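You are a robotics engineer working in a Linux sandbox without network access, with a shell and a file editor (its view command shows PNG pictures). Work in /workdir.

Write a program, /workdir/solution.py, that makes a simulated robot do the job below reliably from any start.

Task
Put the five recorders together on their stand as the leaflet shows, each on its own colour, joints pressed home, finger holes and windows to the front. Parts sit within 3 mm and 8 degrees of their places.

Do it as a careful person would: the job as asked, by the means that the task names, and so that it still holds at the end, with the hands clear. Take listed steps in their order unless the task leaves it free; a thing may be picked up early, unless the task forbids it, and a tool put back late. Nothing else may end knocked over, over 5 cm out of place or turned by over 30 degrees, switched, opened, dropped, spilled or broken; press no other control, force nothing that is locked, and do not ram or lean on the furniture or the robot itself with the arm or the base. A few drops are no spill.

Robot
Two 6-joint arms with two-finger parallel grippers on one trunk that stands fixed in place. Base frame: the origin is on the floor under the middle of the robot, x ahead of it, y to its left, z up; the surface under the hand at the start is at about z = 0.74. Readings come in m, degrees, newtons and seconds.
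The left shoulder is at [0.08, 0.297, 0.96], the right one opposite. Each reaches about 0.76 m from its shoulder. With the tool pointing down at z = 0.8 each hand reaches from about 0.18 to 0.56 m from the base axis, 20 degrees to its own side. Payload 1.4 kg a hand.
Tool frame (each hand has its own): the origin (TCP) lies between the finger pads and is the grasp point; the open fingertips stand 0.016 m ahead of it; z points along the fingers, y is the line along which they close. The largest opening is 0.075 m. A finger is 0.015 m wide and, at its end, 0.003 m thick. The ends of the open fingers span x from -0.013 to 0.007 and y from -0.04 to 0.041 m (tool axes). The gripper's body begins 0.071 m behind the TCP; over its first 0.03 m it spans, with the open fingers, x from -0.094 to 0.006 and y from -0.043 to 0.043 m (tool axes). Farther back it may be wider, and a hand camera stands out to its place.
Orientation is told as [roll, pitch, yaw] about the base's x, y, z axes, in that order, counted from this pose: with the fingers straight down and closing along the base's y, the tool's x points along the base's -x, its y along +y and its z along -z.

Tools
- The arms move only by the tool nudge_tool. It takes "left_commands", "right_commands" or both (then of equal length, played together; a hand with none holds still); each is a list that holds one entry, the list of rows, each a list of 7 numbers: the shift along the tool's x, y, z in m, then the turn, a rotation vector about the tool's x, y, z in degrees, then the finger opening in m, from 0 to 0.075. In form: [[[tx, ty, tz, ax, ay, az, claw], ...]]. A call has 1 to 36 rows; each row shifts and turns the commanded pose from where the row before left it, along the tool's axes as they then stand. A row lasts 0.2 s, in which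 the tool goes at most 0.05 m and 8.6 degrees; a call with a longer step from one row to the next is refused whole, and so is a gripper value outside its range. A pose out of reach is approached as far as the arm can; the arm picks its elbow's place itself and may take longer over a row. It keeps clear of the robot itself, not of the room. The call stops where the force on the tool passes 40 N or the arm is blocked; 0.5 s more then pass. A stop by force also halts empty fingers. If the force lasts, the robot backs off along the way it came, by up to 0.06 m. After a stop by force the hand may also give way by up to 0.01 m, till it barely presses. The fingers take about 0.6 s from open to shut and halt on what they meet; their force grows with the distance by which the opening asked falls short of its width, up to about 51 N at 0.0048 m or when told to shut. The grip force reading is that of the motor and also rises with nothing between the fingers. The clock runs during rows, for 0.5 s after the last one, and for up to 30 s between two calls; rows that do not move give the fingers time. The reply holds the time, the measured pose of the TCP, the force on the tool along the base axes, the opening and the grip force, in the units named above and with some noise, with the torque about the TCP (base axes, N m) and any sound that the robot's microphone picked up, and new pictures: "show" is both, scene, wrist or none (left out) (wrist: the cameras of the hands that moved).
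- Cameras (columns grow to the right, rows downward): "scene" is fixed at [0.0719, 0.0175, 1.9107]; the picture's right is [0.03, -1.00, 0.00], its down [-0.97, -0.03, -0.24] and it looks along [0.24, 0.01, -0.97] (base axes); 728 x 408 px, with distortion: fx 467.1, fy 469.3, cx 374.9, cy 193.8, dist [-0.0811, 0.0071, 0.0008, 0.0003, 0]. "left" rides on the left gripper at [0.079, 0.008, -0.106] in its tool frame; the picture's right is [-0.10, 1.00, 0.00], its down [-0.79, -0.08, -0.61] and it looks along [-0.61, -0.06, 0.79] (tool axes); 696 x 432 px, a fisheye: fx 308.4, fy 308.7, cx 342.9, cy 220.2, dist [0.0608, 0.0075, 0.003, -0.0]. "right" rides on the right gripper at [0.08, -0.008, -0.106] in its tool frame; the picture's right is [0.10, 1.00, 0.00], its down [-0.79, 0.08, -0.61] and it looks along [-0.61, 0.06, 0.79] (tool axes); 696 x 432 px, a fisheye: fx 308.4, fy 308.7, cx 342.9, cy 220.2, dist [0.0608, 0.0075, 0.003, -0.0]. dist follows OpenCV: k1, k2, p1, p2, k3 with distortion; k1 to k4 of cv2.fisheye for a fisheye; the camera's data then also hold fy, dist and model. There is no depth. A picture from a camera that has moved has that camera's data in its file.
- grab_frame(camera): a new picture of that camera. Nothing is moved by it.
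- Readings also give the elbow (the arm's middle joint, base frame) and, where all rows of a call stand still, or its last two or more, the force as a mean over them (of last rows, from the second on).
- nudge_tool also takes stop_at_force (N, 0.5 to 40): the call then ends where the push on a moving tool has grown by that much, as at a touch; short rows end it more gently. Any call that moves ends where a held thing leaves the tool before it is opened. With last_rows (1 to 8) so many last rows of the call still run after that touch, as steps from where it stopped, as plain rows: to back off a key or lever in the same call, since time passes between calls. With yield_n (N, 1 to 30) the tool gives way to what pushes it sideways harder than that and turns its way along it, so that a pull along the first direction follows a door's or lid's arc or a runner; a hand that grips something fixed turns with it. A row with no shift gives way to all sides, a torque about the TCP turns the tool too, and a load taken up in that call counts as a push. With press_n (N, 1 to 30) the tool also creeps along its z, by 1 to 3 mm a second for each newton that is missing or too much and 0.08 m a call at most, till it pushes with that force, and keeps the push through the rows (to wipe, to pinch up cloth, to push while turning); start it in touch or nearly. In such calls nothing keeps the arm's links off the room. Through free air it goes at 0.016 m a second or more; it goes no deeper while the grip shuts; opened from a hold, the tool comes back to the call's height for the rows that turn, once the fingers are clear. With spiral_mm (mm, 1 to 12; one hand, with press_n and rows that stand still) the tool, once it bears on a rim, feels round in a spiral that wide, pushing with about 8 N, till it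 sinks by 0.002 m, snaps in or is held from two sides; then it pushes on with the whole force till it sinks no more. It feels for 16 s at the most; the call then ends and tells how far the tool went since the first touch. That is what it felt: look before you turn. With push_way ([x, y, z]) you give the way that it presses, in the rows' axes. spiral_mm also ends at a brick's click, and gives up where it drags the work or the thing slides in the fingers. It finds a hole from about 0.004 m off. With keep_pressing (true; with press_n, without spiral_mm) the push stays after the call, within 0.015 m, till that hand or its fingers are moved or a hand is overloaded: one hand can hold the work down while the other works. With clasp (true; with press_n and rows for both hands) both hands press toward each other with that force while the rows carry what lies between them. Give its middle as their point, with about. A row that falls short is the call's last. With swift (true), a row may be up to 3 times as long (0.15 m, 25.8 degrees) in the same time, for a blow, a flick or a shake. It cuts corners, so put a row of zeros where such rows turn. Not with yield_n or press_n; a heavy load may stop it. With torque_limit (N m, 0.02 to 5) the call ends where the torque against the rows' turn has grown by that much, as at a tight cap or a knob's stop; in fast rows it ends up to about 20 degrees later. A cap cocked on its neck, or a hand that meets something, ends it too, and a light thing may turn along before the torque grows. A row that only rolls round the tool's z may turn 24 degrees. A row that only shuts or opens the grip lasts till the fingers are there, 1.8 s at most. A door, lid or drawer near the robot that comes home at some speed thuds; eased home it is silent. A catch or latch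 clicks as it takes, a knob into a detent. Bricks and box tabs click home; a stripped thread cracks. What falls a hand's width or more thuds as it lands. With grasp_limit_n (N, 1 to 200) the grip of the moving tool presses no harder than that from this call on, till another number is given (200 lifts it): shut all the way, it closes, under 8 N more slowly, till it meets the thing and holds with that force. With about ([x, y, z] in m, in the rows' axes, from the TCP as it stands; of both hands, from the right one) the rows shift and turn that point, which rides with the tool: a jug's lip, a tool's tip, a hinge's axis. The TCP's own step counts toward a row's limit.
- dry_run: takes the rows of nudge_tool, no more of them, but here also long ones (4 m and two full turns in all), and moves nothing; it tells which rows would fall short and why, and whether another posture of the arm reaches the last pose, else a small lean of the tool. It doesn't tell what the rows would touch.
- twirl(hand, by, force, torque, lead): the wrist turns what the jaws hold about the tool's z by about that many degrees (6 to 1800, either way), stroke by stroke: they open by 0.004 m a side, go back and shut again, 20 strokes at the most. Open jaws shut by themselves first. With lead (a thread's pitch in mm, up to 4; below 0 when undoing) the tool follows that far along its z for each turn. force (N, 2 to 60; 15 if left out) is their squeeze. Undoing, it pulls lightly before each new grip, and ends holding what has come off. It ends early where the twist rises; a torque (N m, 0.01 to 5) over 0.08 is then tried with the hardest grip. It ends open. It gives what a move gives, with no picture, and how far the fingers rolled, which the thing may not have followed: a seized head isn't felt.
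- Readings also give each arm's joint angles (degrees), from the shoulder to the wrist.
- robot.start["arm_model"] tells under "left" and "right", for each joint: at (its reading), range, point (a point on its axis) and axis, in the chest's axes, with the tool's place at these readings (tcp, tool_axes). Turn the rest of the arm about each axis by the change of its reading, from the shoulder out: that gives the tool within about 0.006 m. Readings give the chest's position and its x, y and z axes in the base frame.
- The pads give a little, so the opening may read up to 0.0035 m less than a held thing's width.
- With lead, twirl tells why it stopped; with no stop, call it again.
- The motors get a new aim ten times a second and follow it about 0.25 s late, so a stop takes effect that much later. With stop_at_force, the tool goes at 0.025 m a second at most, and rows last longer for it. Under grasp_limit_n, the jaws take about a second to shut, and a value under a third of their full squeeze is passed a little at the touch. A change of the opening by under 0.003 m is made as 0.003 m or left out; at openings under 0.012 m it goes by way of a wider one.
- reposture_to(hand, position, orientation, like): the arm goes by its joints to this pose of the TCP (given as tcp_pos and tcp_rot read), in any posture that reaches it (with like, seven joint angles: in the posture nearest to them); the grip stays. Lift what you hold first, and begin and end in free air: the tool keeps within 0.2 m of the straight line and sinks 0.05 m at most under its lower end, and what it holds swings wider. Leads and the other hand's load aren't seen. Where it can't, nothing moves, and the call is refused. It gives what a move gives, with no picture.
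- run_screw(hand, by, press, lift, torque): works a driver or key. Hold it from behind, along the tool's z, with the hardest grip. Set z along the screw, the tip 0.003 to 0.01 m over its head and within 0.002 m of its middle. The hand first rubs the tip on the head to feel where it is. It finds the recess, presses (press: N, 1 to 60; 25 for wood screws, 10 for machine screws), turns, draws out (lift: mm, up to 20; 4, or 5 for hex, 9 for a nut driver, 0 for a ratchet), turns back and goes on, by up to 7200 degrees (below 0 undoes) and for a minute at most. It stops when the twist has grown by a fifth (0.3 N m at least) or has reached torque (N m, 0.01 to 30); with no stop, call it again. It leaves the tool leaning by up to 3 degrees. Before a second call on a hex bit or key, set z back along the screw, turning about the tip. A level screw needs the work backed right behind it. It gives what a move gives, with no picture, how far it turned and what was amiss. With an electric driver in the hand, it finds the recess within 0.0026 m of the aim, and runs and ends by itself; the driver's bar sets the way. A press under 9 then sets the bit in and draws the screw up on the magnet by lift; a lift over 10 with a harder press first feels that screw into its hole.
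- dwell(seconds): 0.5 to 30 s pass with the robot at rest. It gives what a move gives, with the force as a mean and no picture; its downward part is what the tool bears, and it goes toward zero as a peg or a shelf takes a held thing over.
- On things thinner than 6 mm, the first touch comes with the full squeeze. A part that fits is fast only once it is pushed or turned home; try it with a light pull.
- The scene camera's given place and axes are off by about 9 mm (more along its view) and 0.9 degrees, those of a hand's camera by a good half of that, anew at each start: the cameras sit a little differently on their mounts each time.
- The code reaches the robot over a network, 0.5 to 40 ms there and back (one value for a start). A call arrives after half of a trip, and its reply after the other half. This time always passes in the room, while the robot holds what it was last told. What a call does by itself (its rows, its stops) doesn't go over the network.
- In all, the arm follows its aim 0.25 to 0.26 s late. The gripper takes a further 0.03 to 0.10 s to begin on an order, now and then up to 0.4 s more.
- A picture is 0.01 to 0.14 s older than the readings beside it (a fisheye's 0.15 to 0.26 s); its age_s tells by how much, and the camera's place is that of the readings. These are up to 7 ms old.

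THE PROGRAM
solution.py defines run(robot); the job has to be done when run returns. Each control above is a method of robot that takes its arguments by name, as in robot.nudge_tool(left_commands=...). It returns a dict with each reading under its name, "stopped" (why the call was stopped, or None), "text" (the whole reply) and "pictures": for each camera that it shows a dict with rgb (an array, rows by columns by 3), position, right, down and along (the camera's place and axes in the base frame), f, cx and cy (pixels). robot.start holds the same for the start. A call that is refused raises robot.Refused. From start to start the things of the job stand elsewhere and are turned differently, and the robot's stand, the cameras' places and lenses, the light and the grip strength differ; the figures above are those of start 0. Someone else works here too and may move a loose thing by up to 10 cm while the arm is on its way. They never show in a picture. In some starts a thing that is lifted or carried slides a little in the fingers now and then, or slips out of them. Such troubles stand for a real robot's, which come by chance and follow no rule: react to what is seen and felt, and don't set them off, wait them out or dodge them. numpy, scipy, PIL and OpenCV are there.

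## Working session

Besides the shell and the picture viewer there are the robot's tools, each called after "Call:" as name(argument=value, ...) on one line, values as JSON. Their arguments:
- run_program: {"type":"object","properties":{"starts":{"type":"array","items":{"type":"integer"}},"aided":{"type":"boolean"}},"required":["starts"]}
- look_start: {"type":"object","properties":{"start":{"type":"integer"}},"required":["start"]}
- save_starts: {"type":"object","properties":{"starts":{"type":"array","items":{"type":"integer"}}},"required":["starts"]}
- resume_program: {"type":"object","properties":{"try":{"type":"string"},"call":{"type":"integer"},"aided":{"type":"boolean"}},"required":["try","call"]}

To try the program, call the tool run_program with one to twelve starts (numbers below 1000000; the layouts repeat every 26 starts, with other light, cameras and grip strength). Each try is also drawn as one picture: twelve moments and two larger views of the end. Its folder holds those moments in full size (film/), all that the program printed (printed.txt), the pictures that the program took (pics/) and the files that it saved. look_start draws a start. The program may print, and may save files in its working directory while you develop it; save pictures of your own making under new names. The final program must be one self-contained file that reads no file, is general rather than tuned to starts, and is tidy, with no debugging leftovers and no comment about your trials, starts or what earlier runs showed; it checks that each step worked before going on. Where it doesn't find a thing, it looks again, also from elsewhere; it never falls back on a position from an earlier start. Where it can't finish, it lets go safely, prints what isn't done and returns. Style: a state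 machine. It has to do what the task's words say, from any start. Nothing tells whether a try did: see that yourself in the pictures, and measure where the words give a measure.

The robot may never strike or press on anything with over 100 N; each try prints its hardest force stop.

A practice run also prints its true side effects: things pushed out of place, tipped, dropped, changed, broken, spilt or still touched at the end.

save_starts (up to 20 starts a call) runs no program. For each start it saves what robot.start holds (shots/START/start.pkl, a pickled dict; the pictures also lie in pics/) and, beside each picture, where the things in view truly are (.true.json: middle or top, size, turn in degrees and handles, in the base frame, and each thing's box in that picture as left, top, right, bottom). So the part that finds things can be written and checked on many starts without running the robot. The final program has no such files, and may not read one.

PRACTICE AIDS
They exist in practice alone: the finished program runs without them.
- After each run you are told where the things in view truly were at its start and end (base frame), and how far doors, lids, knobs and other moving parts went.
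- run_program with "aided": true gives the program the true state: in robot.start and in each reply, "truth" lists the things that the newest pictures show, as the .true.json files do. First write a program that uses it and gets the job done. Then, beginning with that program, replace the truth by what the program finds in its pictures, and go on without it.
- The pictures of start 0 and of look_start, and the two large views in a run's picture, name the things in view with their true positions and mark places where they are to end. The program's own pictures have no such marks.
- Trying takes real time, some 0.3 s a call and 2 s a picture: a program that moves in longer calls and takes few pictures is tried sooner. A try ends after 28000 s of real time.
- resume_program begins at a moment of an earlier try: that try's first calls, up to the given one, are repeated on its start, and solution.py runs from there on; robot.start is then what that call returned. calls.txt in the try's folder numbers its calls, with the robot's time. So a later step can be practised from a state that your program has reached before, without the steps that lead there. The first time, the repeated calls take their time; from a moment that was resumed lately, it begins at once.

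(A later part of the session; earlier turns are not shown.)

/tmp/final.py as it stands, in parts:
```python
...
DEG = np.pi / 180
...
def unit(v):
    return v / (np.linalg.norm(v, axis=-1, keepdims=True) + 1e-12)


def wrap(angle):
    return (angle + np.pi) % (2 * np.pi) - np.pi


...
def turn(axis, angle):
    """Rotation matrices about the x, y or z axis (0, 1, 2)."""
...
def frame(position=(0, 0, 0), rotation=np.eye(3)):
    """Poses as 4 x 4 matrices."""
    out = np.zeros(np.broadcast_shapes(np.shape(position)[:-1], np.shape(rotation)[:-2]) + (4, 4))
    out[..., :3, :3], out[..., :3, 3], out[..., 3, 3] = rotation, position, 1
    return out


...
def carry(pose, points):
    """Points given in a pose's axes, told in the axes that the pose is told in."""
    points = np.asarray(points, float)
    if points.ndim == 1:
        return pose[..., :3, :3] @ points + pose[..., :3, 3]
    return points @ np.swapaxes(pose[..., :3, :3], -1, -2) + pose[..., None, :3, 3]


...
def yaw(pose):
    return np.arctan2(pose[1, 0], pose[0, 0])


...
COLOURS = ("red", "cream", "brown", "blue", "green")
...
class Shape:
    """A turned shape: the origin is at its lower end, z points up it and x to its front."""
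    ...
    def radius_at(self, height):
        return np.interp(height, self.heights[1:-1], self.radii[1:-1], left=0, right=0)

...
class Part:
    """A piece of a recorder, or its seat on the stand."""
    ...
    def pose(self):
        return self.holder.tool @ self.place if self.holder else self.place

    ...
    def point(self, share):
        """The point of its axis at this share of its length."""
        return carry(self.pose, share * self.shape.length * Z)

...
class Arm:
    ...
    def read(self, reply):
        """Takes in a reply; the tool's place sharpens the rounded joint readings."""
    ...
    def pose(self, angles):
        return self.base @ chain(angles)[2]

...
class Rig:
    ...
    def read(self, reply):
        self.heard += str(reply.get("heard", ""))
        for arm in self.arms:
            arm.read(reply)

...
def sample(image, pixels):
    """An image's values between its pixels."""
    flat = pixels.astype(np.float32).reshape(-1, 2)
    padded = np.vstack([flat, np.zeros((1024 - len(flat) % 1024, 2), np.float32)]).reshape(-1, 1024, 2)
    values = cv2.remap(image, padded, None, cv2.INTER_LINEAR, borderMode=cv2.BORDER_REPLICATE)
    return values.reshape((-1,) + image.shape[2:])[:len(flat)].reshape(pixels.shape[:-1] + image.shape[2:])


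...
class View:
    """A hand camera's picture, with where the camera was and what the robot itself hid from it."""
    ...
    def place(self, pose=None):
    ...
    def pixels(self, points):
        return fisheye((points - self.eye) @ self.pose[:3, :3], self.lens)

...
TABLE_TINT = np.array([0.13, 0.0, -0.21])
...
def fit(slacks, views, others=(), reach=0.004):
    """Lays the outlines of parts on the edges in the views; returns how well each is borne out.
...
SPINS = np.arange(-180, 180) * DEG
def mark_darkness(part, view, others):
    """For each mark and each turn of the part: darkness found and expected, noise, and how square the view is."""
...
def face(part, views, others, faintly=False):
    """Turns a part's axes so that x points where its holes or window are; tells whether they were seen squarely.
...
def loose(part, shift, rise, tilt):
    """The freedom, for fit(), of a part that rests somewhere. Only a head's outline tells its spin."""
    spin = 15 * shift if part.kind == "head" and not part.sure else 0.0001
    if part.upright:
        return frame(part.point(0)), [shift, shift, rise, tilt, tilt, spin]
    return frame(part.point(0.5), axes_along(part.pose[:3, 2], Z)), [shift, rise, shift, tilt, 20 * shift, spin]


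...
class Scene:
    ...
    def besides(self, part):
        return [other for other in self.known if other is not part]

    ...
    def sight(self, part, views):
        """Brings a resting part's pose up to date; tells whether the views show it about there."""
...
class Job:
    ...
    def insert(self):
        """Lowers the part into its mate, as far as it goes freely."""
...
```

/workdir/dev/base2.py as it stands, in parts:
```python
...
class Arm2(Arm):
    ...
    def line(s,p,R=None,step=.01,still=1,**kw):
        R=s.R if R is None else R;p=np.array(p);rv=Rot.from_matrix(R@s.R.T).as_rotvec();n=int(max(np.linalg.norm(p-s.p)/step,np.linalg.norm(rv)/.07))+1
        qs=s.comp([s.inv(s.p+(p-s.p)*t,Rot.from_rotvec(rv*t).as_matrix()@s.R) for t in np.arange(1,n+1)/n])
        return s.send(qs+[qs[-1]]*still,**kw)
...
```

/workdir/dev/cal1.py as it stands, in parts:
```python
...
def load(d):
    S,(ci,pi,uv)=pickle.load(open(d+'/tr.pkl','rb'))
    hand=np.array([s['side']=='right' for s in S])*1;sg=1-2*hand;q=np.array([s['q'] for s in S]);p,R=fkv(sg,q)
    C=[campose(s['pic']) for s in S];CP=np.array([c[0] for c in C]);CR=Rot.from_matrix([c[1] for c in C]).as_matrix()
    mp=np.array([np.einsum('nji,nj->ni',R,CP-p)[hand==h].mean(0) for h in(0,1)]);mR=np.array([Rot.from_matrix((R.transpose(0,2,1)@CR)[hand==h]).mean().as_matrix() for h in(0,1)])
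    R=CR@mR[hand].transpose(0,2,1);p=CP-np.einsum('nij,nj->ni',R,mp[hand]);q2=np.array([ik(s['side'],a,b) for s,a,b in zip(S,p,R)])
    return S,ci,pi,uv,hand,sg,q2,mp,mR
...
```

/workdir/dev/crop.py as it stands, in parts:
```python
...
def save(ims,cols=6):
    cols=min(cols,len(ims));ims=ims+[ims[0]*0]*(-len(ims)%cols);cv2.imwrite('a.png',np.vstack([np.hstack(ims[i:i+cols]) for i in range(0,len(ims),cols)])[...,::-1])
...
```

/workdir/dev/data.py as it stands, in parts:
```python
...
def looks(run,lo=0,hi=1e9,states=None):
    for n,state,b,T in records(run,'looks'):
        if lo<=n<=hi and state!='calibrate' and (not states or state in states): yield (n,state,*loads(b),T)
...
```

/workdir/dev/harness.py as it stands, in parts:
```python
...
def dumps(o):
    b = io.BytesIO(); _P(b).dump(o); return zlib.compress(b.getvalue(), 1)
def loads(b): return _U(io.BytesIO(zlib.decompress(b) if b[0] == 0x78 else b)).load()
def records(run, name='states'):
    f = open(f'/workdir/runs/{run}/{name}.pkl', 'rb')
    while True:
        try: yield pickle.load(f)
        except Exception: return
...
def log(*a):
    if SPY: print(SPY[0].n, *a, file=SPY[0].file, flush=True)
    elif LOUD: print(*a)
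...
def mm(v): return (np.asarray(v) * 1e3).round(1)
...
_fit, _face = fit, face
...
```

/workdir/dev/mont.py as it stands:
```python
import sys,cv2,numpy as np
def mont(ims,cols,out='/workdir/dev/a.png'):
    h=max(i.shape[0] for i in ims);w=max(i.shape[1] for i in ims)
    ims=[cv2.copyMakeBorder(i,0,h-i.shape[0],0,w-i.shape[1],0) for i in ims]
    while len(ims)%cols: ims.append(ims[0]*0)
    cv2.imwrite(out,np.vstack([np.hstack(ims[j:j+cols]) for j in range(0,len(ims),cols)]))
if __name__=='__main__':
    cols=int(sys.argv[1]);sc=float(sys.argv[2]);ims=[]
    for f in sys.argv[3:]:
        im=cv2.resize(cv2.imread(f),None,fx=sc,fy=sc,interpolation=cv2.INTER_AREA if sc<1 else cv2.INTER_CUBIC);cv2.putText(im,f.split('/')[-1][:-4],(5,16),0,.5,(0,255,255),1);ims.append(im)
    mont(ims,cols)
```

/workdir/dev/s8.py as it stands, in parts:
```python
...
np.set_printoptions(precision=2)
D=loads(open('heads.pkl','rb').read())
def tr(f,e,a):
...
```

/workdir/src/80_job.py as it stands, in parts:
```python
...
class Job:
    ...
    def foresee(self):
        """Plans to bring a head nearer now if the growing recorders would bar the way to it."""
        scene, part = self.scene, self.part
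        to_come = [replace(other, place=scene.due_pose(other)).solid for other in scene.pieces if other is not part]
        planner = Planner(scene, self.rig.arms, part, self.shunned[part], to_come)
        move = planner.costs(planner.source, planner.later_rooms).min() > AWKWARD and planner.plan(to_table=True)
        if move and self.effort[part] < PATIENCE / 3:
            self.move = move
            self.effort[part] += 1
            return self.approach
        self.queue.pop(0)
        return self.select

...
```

View /workdir/dev/a.png

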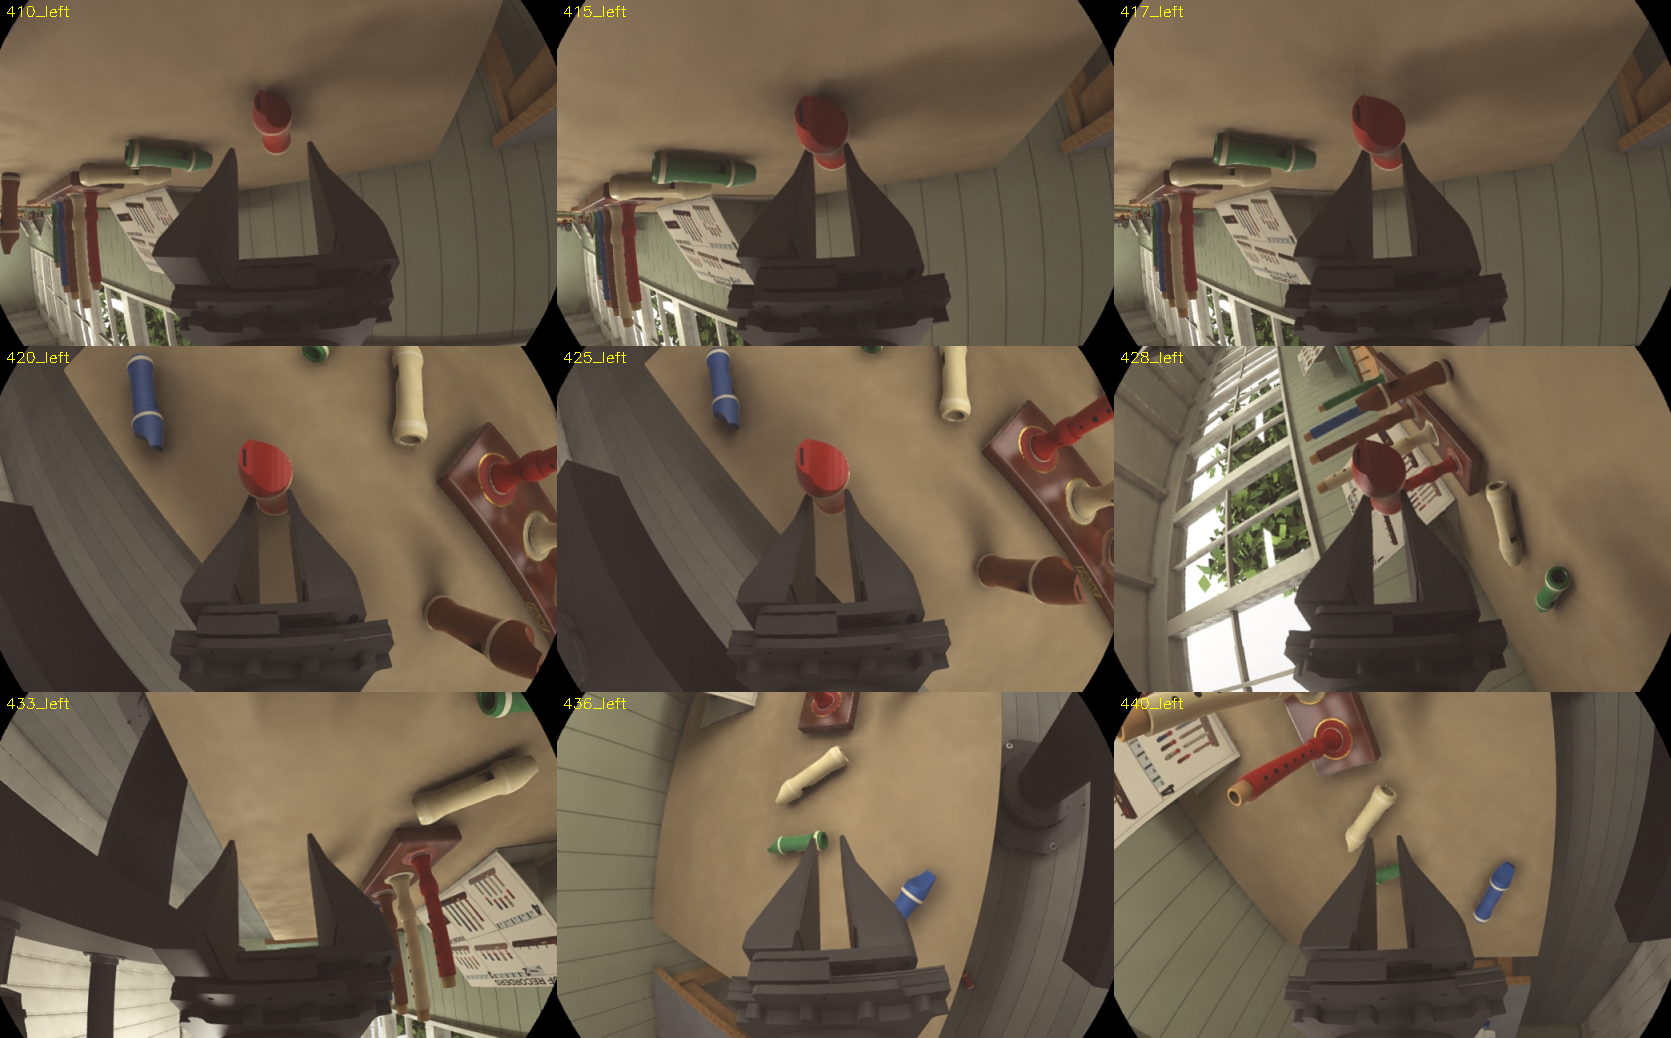

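```bash
cd /workdir/runs/040_start118/pics && python - <<'E'
import glob,json,numpy as np
fs=sorted(glob.glob('*_left.json')+glob.glob('*_right.json'))
out=[]
for f in fs:
    if 'true' in f: continue
    n=int(f[:3])
    if n<430: continue
    d=json.load(open(f));p=np.array(d['position']);a=np.array(d['along']);t=p+0.13*a
    out.append(f"{n}{f[4].upper()}({t[0]*100:.0f},{t[1]*100:.0f},{t[2]*100:.0f})")
print(' '.join(out))
E
```

```text
430L(33,21,87) 430R(40,5,96) 439L(33,21,87) 439R(40,5,95) 444L(28,14,89) 444R(40,5,93) 454R(38,3,98) 457R(40,-25,91) 462R(43,-26,91) 465L(31,10,89) 465R(40,-3,96) 469L(31,10,89) 469R(40,-2,95) 474L(28,5,85) 474R(40,-2,93) 485R(37,-2,97) 487R(34,-31,91) 492R(36,-30,91) 495L(28,6,84) 495R(40,-10,94) 501L(28,6,84) 501R(40,-10,92) 507L(32,-1,87) 507R(40,-10,91) 509L(32,-2,87) 509R(40,-10,91) 518R(37,-9,96) 521L(43,52,81) 526L(42,56,78) 528L(40,49,84) 533L(39,45,85) 537L(33,46,80) 539L(37,51,84) 544L(41,51,81) 547L(40,19,99) 547R(34,1,106) 549L(40,20,98) 549R(34,1,106) 551L(40,20,97) 551R(34,1,106) 561L(37,19,101) 563L(32,40,80) 569L(29,42,77) 571L(39,48,84) 576L(37,43,85) 579L(31,45,83) 581L(36,50,87) 586L(38,49,84) 589L(40,12,107) 589R(35,-1,101) 592L(40,12,106) 592R(35,-1,101) 595L(40,12,105) 595R(35,-1,101) 605L(37,12,108) 607L(25,60,82) 614L(25,60,82) 616L(28,58,89) 621L(30,58,86) 624L(40,4,109) 624R(34,-4,104) 630L(40,4,108) 630R(34,-4,104) 632L(40,4,107) 632R(34,-4,104) 642L(37,5,110) 645L(34,9,95) 647L(35,3,103) 654L(34,3,103) 657L(51,42,81) 663L(51,42,78) 665L(43,36,78) 670L(44,36,82) 672L(43,41,81) 677L(43,37,78) 679L(42,37,82) 684L(39,34,83) 687L(43,46,86) 689L(40,41,85) 695L(43,38,84) 698L(39,-3,107) 698R(41,-11,99) 703L(39,-3,106) 703R(41,-11,99) 705L(40,-3,106) 705R(41,-11,99) 707L(40,-3,105) 707R(41,-11,99) 717L(35,-4,108) 722L(28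,13,82) 727L(29,13,79) 729L(44,38,78) 734L(43,37,82) 736L(43,41,81) 742L(43,38,78) 744L(40,45,83) 749L(38,41,84) 752L(38,52,82) 754L(36,47,86) 759L(40,46,84) 763L(39,-11,102) 763R(40,-16,94) 767L(39,-11,101) 767R(40,-16,94) 769L(39,-11,100) 769R(40,-16,94) 779L(35,-11,103) 782L(34,-10,98) 791L(33,-11,98) 794L(36,26,90) 797L(31,17,92) 800L(32,6,93) 803R(31,-8,95) 806R(36,-15,88)
```

```bash
cd /workdir/runs/040_start118/pics && python ../../../dev/mont.py 3 0.8 607_left.png 614_left.png 616_left.png 621_left.png 632_left.png 632_right.png 642_left.png 645_left.png 800_left.png
```

```text
(no output)
```

View /workdir/dev/a.png

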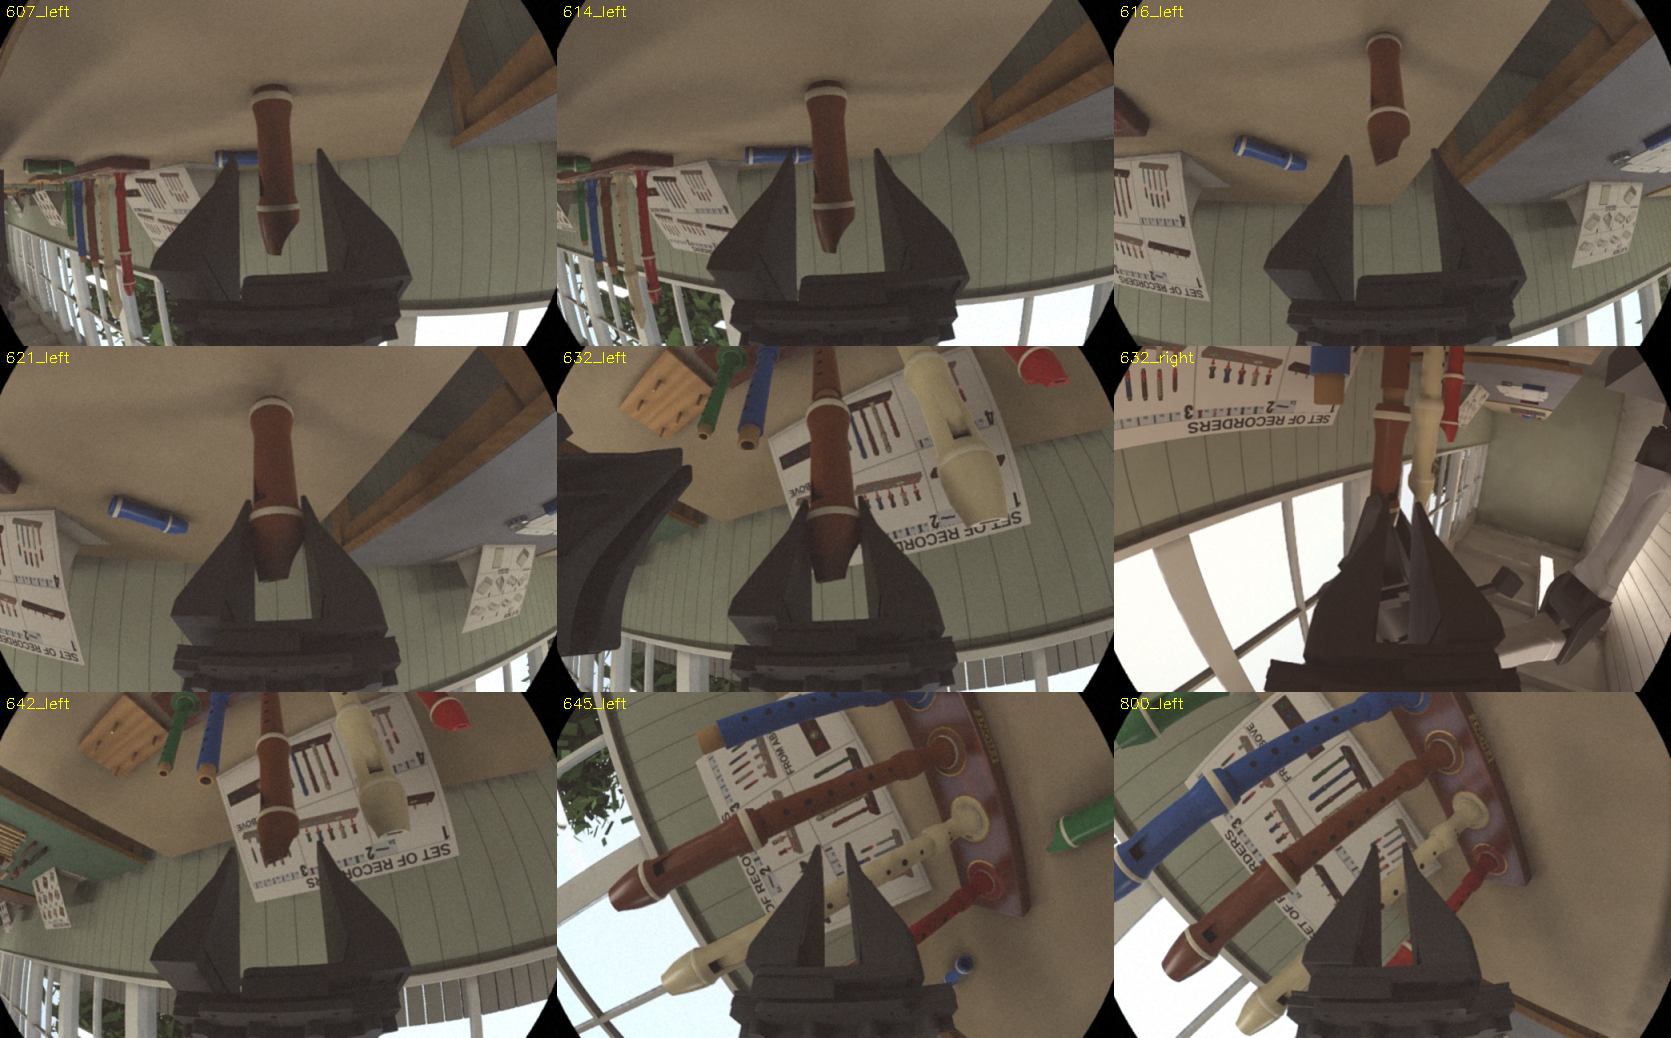

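```bash
cd /workdir/dev && cat lib.py | head -30; cat crop.py; cat ../runs/040_start118/pics/614_left.json; cd ../runs/040_start118/pics; python - <<'E'
import cv2,numpy as np,sys
sys.path.insert(0,'/workdir/dev');from mont import mont
ims=[]
for n,(x,y) in [('607_left',(345,215)),('614_left',(343,215)),('616_left',(345,135)),('621_left',(343,185)),('624_left',(343,185)),('642_left',(345,130))]:
    im=cv2.imread(n+'.png')[y-115:y+115,x-45:x+45]
    im=np.clip(im.astype(float)*1.7,0,255).astype(np.uint8)
    im=cv2.resize(im,None,fx=3,fy=3,interpolation=cv2.INTER_CUBIC);cv2.putText(im,n,(5,16),0,.5,(0,255,255),1);ims.append(im)
mont(ims,6)
E
```

```text
import glob,pickle,sys,time,os
for f in sorted(glob.glob('/workdir/src/[0-9]*.py')): exec(compile(open(f).read(),f,'exec'))
from mont import mont
from lay import truth
np.set_printoptions(suppress=True,linewidth=220,precision=2)
def start(i): return pickle.load(open(f'/workdir/shots/{i}/start.pkl','rb'))
TOURS={int(d.split('start')[-1]):d for d in sorted(glob.glob('/workdir/runs/01[45]_start*'))}
def tour(i):
    V,st=pickle.load(open(TOURS[i]+'/tour.pkl','rb'));arms=[Arm(k,st) for k in('left','right')];views=[]
    for rgb,side,states in V:
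        v=View.__new__(View);v.rgb=rgb;v.arm=arms[side=='right'];v.states=dict(zip(arms,states));v.place();views.append(v)
    return arms,views
def caltour(i):
    arms,views=tour(i);d=pickle.load(open(TOURS[i]+'/cal.pkl','rb'))
    for a,x in zip(arms,d[0]): a.__dict__.update(x)
    for v,p in zip(views,d[1]): v.place(p)
    return arms,views,d[2]
exec(compile(open('/workdir/dev/harness.py').read(),'harness','exec'))
def sub(f,a,b):
    s=open(f).read();assert s.count(a)==1,(f,a,s.count(a));open(f,'w').write(s.replace(a,b))
Arm.skew=np.zeros(6)
# crop.py RUN 'colour kind' call... -> a.png crops round a part, with its marks
from lib import *
def crops(run,key,want,size=230):
  ims=[]
  for n,st,b,T in records(run,'looks'):
    if n in want:
        job,vs=loads(b);p=job.scene.parts[key]
        for v in vs:
            P=p.pose_in(v);c=carry(P,p.shape.length*.55*Z);px=v.pixels(c);s=size/(p.shape.length*1.3/np.linalg.norm(c-v.eye)*310)
            M=np.array([[s,0,size/2-s*px[0]],[0,s,size/2-s*px[1]]]);im=cv2.warpAffine(np.clip(v.rgb*1.25,0,255).astype(np.uint8),M,(size,size),flags=cv2.INTER_CUBIC)
            pts=carry(P,p.shape.outline(carry(inverse(P),v.eye))[0])
            for x in v.pixels(pts): cv2.circle(im,(M@[*x,1]).round().astype(int).tolist(),0,(255,0,255),-1)
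            cv2.putText(im,f'{run[-2:]} {n} {v.arm.side[0]} {np.linalg.norm(c-v.eye):.2f}',(3,size-5),0,.45,(255,255,0),1);ims.append(im)
  return ims
def save(ims,cols=6):
    cols=min(cols,len(ims));ims=ims+[ims[0]*0]*(-len(ims)%cols);cv2.imwrite('a.png',np.vstack([np.hstack(ims[i:i+cols]) for i in range(0,len(ims),cols)])[...,::-1])
if __name__=='__main__': save(crops(sys.argv[1],tuple(sys.argv[2].split()),list(map(int,sys.argv[3:]))))
{"position": [0.1242, 0.6296, 0.8259], "right": [0.2561, 0.9523, 0.1656], "down": [-0.0076, -0.1694, 0.9855], "along": [0.9666, -0.2537, -0.0362], "f": 308.4, "cx": 342.9, "cy": 220.2, "fy": 308.7, "dist": [0.0608, 0.0075, 0.003, -0.0], "model": "fisheye", "age_s": 0.183}
```

View /workdir/dev/a.png

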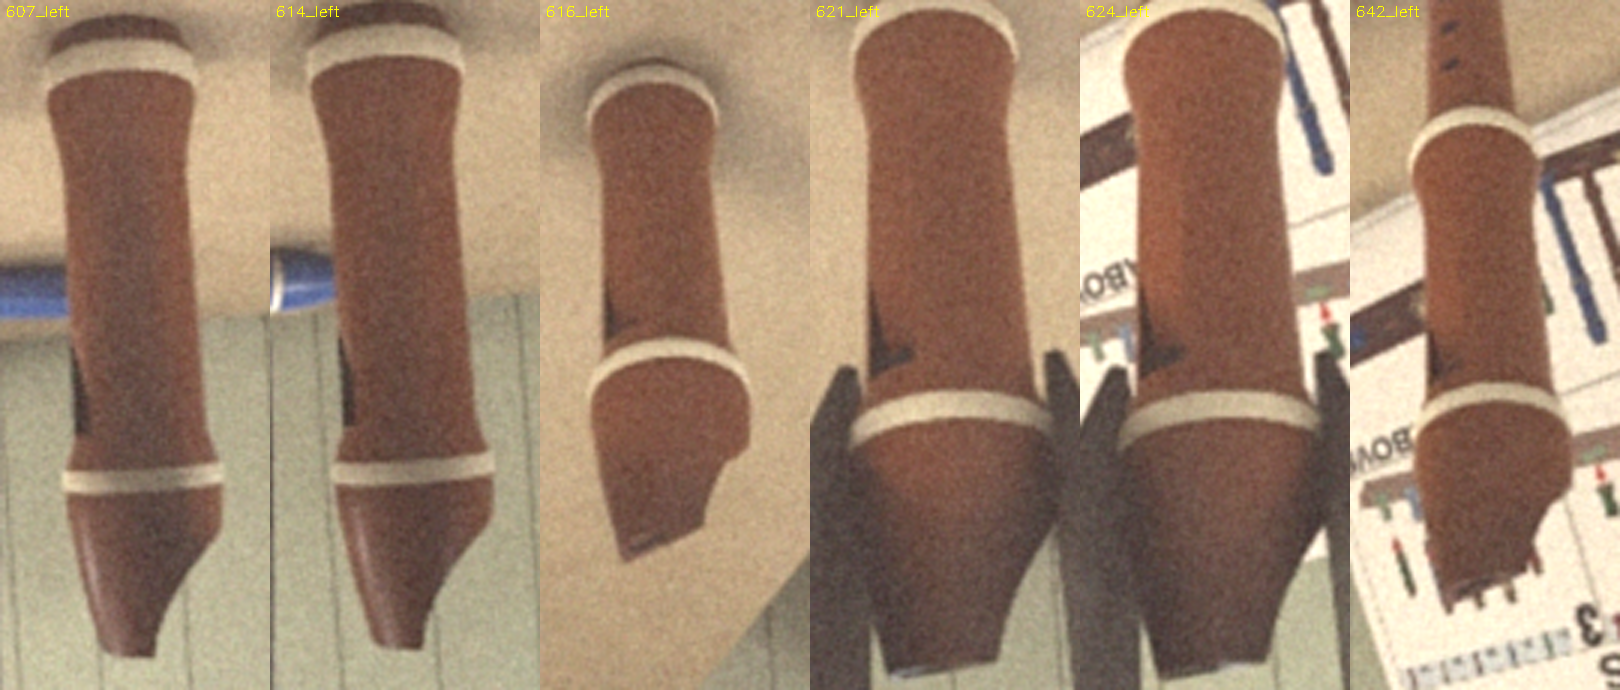

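```bash
cd /workdir/dev && cat > c1.py <<'E'
from lib import *
import json
from types import SimpleNamespace as NS
def rawview(run,name,gains=None):
    d=json.load(open(f'/workdir/runs/{run}/pics/{name}.json'));rgb=cv2.imread(f'/workdir/runs/{run}/pics/{name}.png')[...,::-1].copy()
    v=View.__new__(View);v.rgb=rgb;v.black=np.percentile(cv2.blur(rgb,(5,5))[::4,::4],3,axis=(0,1))
    v.pose=frame(d['position'],Rotation.from_matrix(np.column_stack([d[k] for k in('right','down','along')])).as_matrix());v.eye=v.pose[:3,3]
    v.lens=np.array([d['f'],d['fy'],d['cx']-1,d['cy'],*d['dist'][:3]]);v.free=np.full(rgb.shape[:2],9,np.float32);v.tools={}
    v.arm=NS(gains=np.ones(3,np.float32) if gains is None else gains);return v
if __name__=='__main__':
  run='040_start118'
  v=rawview(run,'616_left');logs=np.log(6.+v.rgb[20:200,150:280].reshape(-1,3));g=np.exp(TABLE_TINT-np.median(logs-logs[:,1:2],axis=0)).astype(np.float32)
  for n in ['607_left','614_left','616_left','621_left','624_left','630_left','632_left','642_left','645_left','647_left','654_left','800_left']:
    v=rawview(run,n,g);print(n,mm(v.eye),v.pose[:3,2],'az from stand',np.degrees(np.arctan2(v.eye[1]-.05,v.eye[0]-.4)).round())
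  from scipy.optimize import least_squares
  for n,a,b in [('607_left',(340,122),(347,260)),('614_left',(337,118),(346,258)),('616_left',(338,60),(343,152)),('621_left',(340,88),(345,216)),('642_left',(341,68),(347,162))]:
    v=rawview(run,n,g);sh=Shape('head',False)
    r=least_squares(lambda p:np.r_[v.pixels(p+.008*Z)-a,v.pixels(p+.088*Z)-b],v.eye+.15*v.pose[:3,2]-.05*Z)
    az=np.arctan2(*(v.eye-r.x)[1::-1])
    for s0 in (-60,-45,-25,25,45,60):
        p=Part('brown','head',sh,frame(r.x,turn(2,az+s0*DEG)),faced=True)
        s=fit({p:loose(p,.007,.007,.05)},[v],(),.008)[0];s=fit({p:loose(p,.007,.007,.05)},[v],(),.004)[0]
        s1=wrap(yaw(p.pose)-az)/DEG
        if s0<0 and n!='607_left':continue
        q=face(p,[v],[],faintly=True)
        print(n,s0,f'sup {s:.2f} outline {s1:.0f} face {q} {wrap(yaw(p.pose)-az)/DEG:.0f} faced {p.faced} world {yaw(p.pose)/DEG:.0f} az {az/DEG:.0f}')
E
python c1.py
```

```text
607_left [134.  659.2 826.2] [ 0.9 -0.4 -0.1] az from stand 114.0
614_left [124.2 629.6 825.9] [ 1.  -0.3 -0. ] az from stand 115.0
616_left [155.3 549.2 935.7] [ 0.9  0.2 -0.3] az from stand 116.0
621_left [176.3 553.  903.8] [ 0.9  0.2 -0.4] az from stand 114.0
624_left [ 286.1   92.5 1137.1] [ 0.9 -0.4 -0.4] az from stand 160.0
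630_left [ 287.5   95.6 1125.1] [ 0.9 -0.4 -0.3] az from stand 158.0
632_left [ 290.9   93.2 1117.3] [ 0.8 -0.4 -0.4] az from stand 158.0
642_left [ 262.3  101.  1149.7] [ 0.9 -0.4 -0.3] az from stand 160.0
645_left [212.4  61.9 978.2] [ 1.   0.2 -0.2] az from stand 176.0
647_left [ 225.7   -9.6 1011.4] [1.  0.3 0.1] az from stand -161.0
654_left [ 215.9   20.5 1009.2] [1.  0.1 0.1] az from stand -171.0
800_left [204.8  14.2 981.6] [ 0.9  0.4 -0.4] az from stand -170.0
607_left -60 sup 0.53 outline -63 face False -63 faced True world 94 az 156
607_left -45 sup 0.53 outline -42 face False 96 faced False world -108 az 156
607_left -25 sup 0.52 outline -25 face False 112 faced False world -91 az 156
607_left 25 sup 0.56 outline 27 face True 43 faced True world -161 az 156
607_left 45 sup 0.56 outline 43 face False 43 faced True world -160 az 156
607_left 60 sup 0.57 outline 55 face False 55 faced True world -149 az 156
614_left 25 sup 0.58 outline 25 face False 55 faced False world -139 az 166
614_left 45 sup 0.59 outline 48 face True 51 faced True world -143 az 166
614_left 60 sup 0.60 outline 58 face True 49 faced True world -144 az 166
616_left 25 sup 0.53 outline 24 face False 24 faced True world -141 az -165
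616_left 45 sup 0.57 outline 44 face False 44 faced True world -121 az -165
616_left 60 sup 0.55 outline 63 face False 63 faced True world -102 az -165
621_left 25 sup 0.47 outline 24 face True 41 faced True world -125 az -166
621_left 45 sup 0.45 outline 46 face True 41 faced True world -125 az -166
621_left 60 sup 0.46 outline 60 face True 41 faced True world -125 az -166
642_left 25 sup 0.47 outline 22 face False 22 faced True world 179 az 157
642_left 45 sup 0.49 outline 41 face True 41 faced True world -162 az 157
642_left 60 sup 0.48 outline 59 face False 59 faced True world -144 az 157
```

```bash
cd /workdir/dev && cat > c2.py <<'E'
from c1 import *
from scipy.optimize import least_squares
run='040_start118'
v=rawview(run,'616_left');logs=np.log(6.+v.rgb[20:200,150:280].reshape(-1,3));g=np.exp(TABLE_TINT-np.median(logs-logs[:,1:2],axis=0)).astype(np.float32)
ims=[]
np.set_printoptions(precision=2)
for n,a,b,s0 in [('607_left',(340,122),(347,260),70),('614_left',(337,118),(346,258),50),('614_left',(337,118),(346,258),69),('616_left',(338,60),(343,152),41),('621_left',(340,88),(345,216),41),('642_left',(341,68),(347,162),41)]:
    v=rawview(run,n,g);sh=Shape('head',False)
    r=least_squares(lambda p:np.r_[v.pixels(p+.008*Z)-a,v.pixels(p+.088*Z)-b],v.eye+.15*v.pose[:3,2]-.05*Z)
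    az=np.arctan2(*(v.eye-r.x)[1::-1])
    p=Part('brown','head',sh,frame(r.x,turn(2,az+s0*DEG)),faced=True)
    s=fit({p:loose(p,.007,.007,.05)},[v],(),.008)[0];s=fit({p:loose(p,.007,.007,.05)},[v],(),.004)[0]
    p.place=p.place@frame(rotation=turn(2,az-yaw(p.pose)))
    f,e,no,sq=next(mark_darkness(p,v,[]))
    print(n,s0,s,'black',v.black);print(' found',f[200:270:4]);print(' exp  ',e[200:270:4], no[220])
    hs=np.linspace(.055,.095,80)[:,None,None];pts=carry(p.pose,sh.radius_at(hs)*turn(2,SPINS[90:271])[...,0]+hs*Z)
    im=cv2.resize(np.clip(sample(v.rgb,v.pixels(pts))*2.,0,255).astype(np.uint8),None,fx=3,fy=3)[...,::-1].copy()
    for a in range(-90,91,30): cv2.putText(im,str(a),((a+90)*3-8,12),0,.4,(0,255,255),1)
    cv2.putText(im,n,(5,36),0,.5,(0,255,255),1);ims.append(im)
mont(ims,3)
E
python c2.py
```

```text
607_left 70 0.5776578688563604 black [49. 42. 40.]
 found [-0.17 -0.1  -0.01  0.05 -0.14  0.36  0.12 -0.23  0.06 -0.23  0.48  0.74  0.48  0.14  0.    0.   -0.   -0.25]
 exp   [0.7  0.7  0.7  0.7  0.69 0.69 0.68 0.68 0.67 0.57 0.   0.   0.   0.   0.   0.   0.   0.  ] 0.11395722127825747
614_left 50 0.594464337269995 black [46. 40. 37.]
 found [-0.06 -0.19 -0.44 -0.05  0.2  -0.1   0.36 -0.08 -0.26  0.06 -0.22  0.32  0.63  0.49  0.14  0.   -0.   -0.45]
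 exp   [0.7  0.7  0.7  0.7  0.69 0.69 0.69 0.68 0.67 0.56 0.   0.   0.   0.   0.   0.   0.   0.  ] 0.12980520884873734
614_left 69 0.6018214765596556 black [46. 40. 37.]
 found [-0.07 -0.19 -0.42 -0.07  0.2  -0.08  0.35 -0.01 -0.33  0.08 -0.22  0.3   0.65  0.52  0.18  0.   -0.   -0.27]
 exp   [0.7  0.7  0.7  0.7  0.69 0.69 0.69 0.68 0.67 0.57 0.   0.   0.   0.   0.   0.   0.   0.  ] 0.12980520884873734
616_left 41 0.5692518768313618 black [48. 42. 39.]
 found [-0.16  0.25 -0.04  0.07 -0.    0.27  0.18  0.1  -0.12  0.18  0.23  0.22  0.1   0.01 -0.38 -0.49 -0.17 -0.36]
 exp   [0.68 0.67 0.67 0.67 0.66 0.66 0.52 0.37 0.21 0.   0.   0.   0.   0.   0.   0.   0.   0.  ] 0.08656566166141699
621_left 41 0.4577016477892269 black [49. 42. 39.]
 found [ 0.03 -0.05 -0.02  0.31 -0.13  0.65  0.37 -0.02 -0.06  0.08  0.29  0.06  0.04 -0.   -0.11 -0.55 -0.66 -0.06]
 exp   [0.71 0.71 0.71 0.71 0.7  0.7  0.7  0.63 0.44 0.   0.   0.   0.   0.   0.   0.   0.   0.  ] 0.08835664843365007
642_left 41 0.4930715670963972 black [47. 40. 38.]
 found [-0.29  0.15  0.17 -0.13  0.04  0.12  0.29  0.06  0.1  -0.09  0.07  0.44  0.24  0.09 -0.17 -0.52 -0.87 -0.36]
 exp   [0.68 0.68 0.67 0.67 0.67 0.66 0.66 0.53 0.38 0.22 0.   0.   0.   0.   0.   0.   0.   0.  ] 0.10984849404305805
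```

View /workdir/dev/a.png

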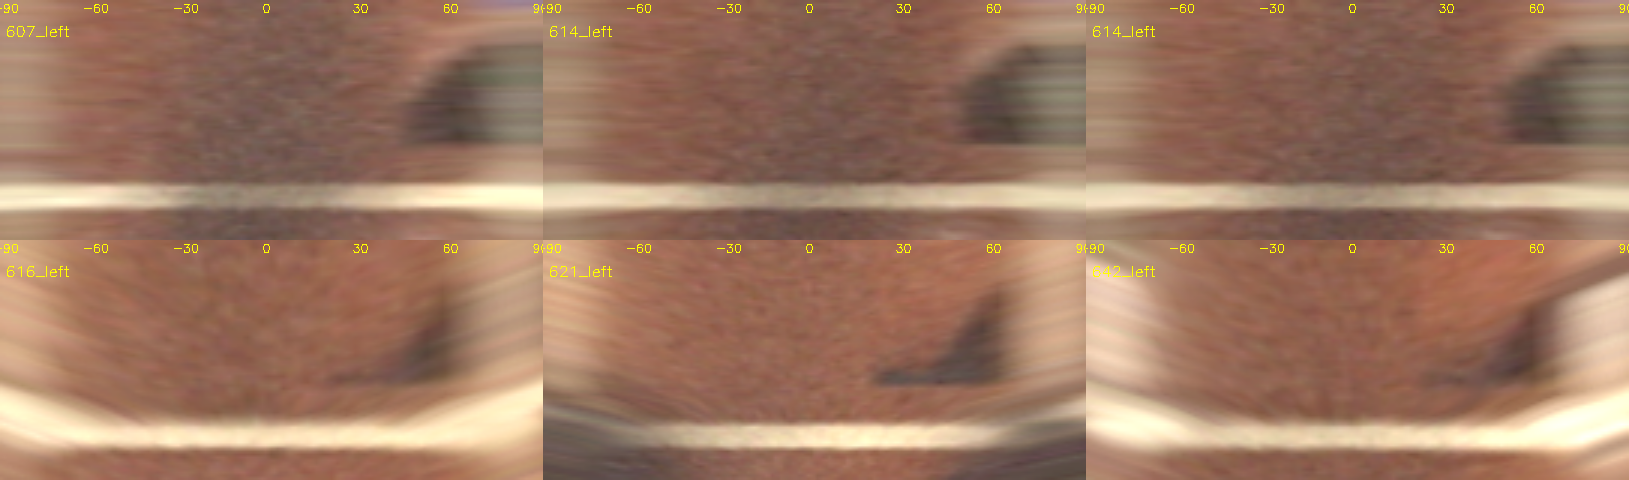

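```bash
cd /workdir/dev && cat > c3.py <<'E'
# dataset of standing, unheld heads with true yaw
from lib import *
out=[]
for d in sorted(glob.glob('/workdir/runs/03[135]_start*')):
    run=os.path.basename(d)
    if not os.path.exists(d+'/looks.pkl'): continue
    k=0
    for n,st,b,T in records(run,'looks'):
        if st not in('approach','check','inspect'): continue
        try: job,vs=loads(b)
        except Exception as e: print(run,n,repr(e)[:80]);break
        p=job.part
        if p is None or p.kind!='head' or p.holder or not p.upright: continue
        t=T.get(str(p))
        if not t or t['n']!=n or abs(t['tilt'])>8: continue
        if not job.scene.sight(p,vs) or not p.upright: continue
        v=vs[0];v.free
        others=[replace(o) for o in job.scene.besides(p) if not o.holder]
        out.append((run,n,st,replace(p),np.radians(t['yaw']-90),v,others));k+=1
    print(run,k,flush=True)
open('heads.pkl','wb').write(dumps(out))
E
time python c3.py | tr '\n' ';'; ls -la heads.pkl
```

```text
031_start12 27;031_start13 30;031_start16 2;031_start18 39;031_start21 24;031_start22 25;031_start24 23;031_start7 31;033_start16 27;033_start21 34;033_start23 28;033_start24 31;033_start3 31;033_start4 39;033_start6 35;033_start8 28;035_start0 4;035_start1 0;035_start13 4;035_start2 7;035_start5 12;035_start7 19;-rw-r--r-- 1 agent agent 2732238 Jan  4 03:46 heads.pkl
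real	0m13.566s
user	0m11.130s
sys	0m1.082s
```

```bash
cd /workdir/dev && cat > c4.py <<'E'
from lib import *
import copy
cv2.setNumThreads(1)
D=loads(open('heads.pkl','rb').read())
rng=np.random.default_rng(1)
def dim(v,k):
    if not k: return v
    w=copy.copy(v);w.free=v.free
    n=cv2.GaussianBlur(rng.normal(0,k*2,v.rgb.shape).astype(np.float32),(0,0),.6)
    w.rgb=np.clip(v.rgb*.75+15+n,0,255).astype(np.uint8);w.black=np.percentile(cv2.blur(w.rgb,(5,5))[::4,::4],3,axis=(0,1));return w
def evaluate(noise,errs=(0,-8,8,-20,20)):
    R=[]
    for i,(run,n,st,p,ty,v,others) in enumerate(D):
        az=np.arctan2(*(v.eye-p.point(.6))[1::-1]);off=wrap(ty-az)/DEG
        if abs(off)>110: continue
        el=np.degrees(np.arcsin(unit(v.eye-p.point(.63))[2]))
        v=dim(v,noise)
        for e in errs:
            q=replace(p,place=p.place@frame(rotation=turn(2,ty+e*DEG-yaw(p.pose))),faced=True,sure=False,doubt=0.)
            s=_face(q,[v],others,faintly=not p.joined)
            R.append((i,st=='inspect',off,el,e,s,wrap(yaw(q.pose)-ty)/DEG,q.faced,COLOURS.index(p.colour),p.joined))
    return np.array(R,float)
def report(R):
    for name,m in [('inspect',R[:,1]==1)]+[(f'{a}-{b}',(R[:,1]==0)&(abs(R[:,2])>=a)&(abs(R[:,2])<b)) for a,b in[(0,20),(20,40),(40,50),(50,60),(60,75),(75,110)]]:
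        r=R[m];s=r[:,5]==1;e=abs(r[s,6])
        print(f'{name:8} n{len(r):4} sure {s.mean():.2f} rms {np.sqrt((np.minimum(e,6)**2).mean()) if s.any() else 0:.1f} >4:{(e>4).sum()} >7:{(e>7).sum()} >12:{(e>12).sum()} unfaced(e0) {(r[r[:,4]==0,7]==0).mean():.2f}')
    bad=R[(R[:,5]==1)&(abs(R[:,6])>7)]
    print('  bad',[(int(b[0]),int(b[2]),int(b[3]),int(b[4]),int(b[6]),COLOURS[int(b[8])][:2]) for b in bad[:14]])
if __name__=='__main__':
    R=evaluate(float(sys.argv[1]));np.save(f'R{sys.argv[1]}.npy',R);report(R)
E
(time python c4.py 0 > a.txt) 2>&1 | grep real & python c4.py 3 > b.txt; wait; cat a.txt b.txt
```

```text
real	0m2.185sTraceback (most recent call last):
  File "/workdir/dev/c4.py", line 30, in <module>
    R=evaluate(float(sys.argv[1]));np.save(f'R{sys.argv[1]}.npy',R);report(R)
  File "/workdir/dev/c4.py", line 20, in evaluate
    s=_face(q,[v],others,faintly=not p.joined)
      ^^^^^
NameError: name '_face' is not defined. Did you mean: 'face'?
```

```bash
cd /workdir/dev && sed -i 's/^import copy/import copy,lib/; s/s=_face(/s=lib._face(/' c4.py; (time python c4.py 0 > a.txt) 2>&1 | grep real & python c4.py 3 > b.txt; wait; cat a.txt b.txt
```

```text
real	0m41.897s
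inspect  n 840 sure 0.97 rms 1.5 >4:9 >7:0 >12:0 unfaced(e0) 0.00
0-20     n 505 sure 0.99 rms 1.7 >4:10 >7:0 >12:0 unfaced(e0) 0.00
20-40    n 210 sure 0.98 rms 1.8 >4:5 >7:0 >12:0 unfaced(e0) 0.00
40-50    n 130 sure 0.85 rms 1.6 >4:5 >7:0 >12:0 unfaced(e0) 0.00
50-60    n  50 sure 0.68 rms 1.9 >4:1 >7:0 >12:0 unfaced(e0) 0.00
60-75    n 220 sure 0.10 rms 2.7 >4:0 >7:0 >12:0 unfaced(e0) 0.00
75-110   n 500 sure 0.00 rms 0.0 >4:0 >7:0 >12:0 unfaced(e0) 0.00
  bad []
inspect  n 840 sure 0.96 rms 1.9 >4:42 >7:5 >12:5 unfaced(e0) 0.00
0-20     n 505 sure 0.99 rms 2.0 >4:27 >7:0 >12:0 unfaced(e0) 0.00
20-40    n 210 sure 0.97 rms 1.9 >4:7 >7:0 >12:0 unfaced(e0) 0.00
40-50    n 130 sure 0.85 rms 1.8 >4:6 >7:0 >12:0 unfaced(e0) 0.00
50-60    n  50 sure 0.74 rms 1.7 >4:0 >7:0 >12:0 unfaced(e0) 0.00
60-75    n 220 sure 0.22 rms 4.7 >4:29 >7:23 >12:17 unfaced(e0) 0.00
75-110   n 500 sure 0.01 rms 6.0 >4:5 >7:5 >12:0 unfaced(e0) 0.00
  bad [(122, -73, 3, 20, 15, 'gr'), (142, 4, -23, 0, 16, 're'), (142, 4, -23, -8, 16, 're'), (142, 4, -23, 8, 16, 're'), (142, 4, -23, -20, 16, 're'), (142, 4, -23, 20, 16, 're'), (160, -72, 10, 0, 16, 'br'), (160, -72, 10, -8, 16, 'br'), (160, -72, 10, 8, 16, 'br'), (160, -72, 10, 20, 16, 'br'), (165, -73, 0, 0, 18, 'bl'), (165, -73, 0, 8, 18, 'bl'), (165, -73, 0, 20, 18, 'bl'), (194, -72, 13, 0, 18, 'gr')]
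```

```bash
cd /workdir/dev && cat > c5.py <<'E'
from c4 import *
def unroll(i,noise=0):
    run,n,st,p,ty,v,others=D[i];v=dim(v,noise);sh=p.shape
    P=p.place@frame(rotation=turn(2,ty-yaw(p.pose)));az=np.arctan2(*(v.eye-p.point(.6))[1::-1])
    hs=np.linspace(.78,.45,60)[:,None,None]*sh.length;pts=carry(P,sh.radius_at(hs)*turn(2,SPINS[115:246])[...,0]+hs*Z)
    im=sample(v.rgb,v.pixels(pts)).astype(float);im=cv2.resize(np.clip(im*150/im.mean(),0,255).astype(np.uint8),None,fx=2,fy=2)[...,::-1].copy()
    for a in(-21,21): cv2.line(im,((a+65)*2,110),((a+65)*2,120),(0,255,255))
    cv2.putText(im,f'{i} {st} az{wrap(ty-az)/DEG:.0f} el{np.degrees(np.arcsin(unit(v.eye-p.point(.63))[2])):.0f} d{np.linalg.norm(v.eye-p.point(.6)):.2f}',(3,105),0,.4,(0,255,255),1);return im
if __name__=='__main__':
    ids=list(map(int,sys.argv[1:]))
    if not ids:
        R=np.vstack([np.load('R0.npy'),np.load('R3.npy')]);ids=sorted({int(r[0]) for r in R if r[5] and abs(r[6])>4 and abs(r[2])<55})[:30]
    mont([unroll(i) for i in ids],6)
E
python c5.py
```

```text
(no output)
```

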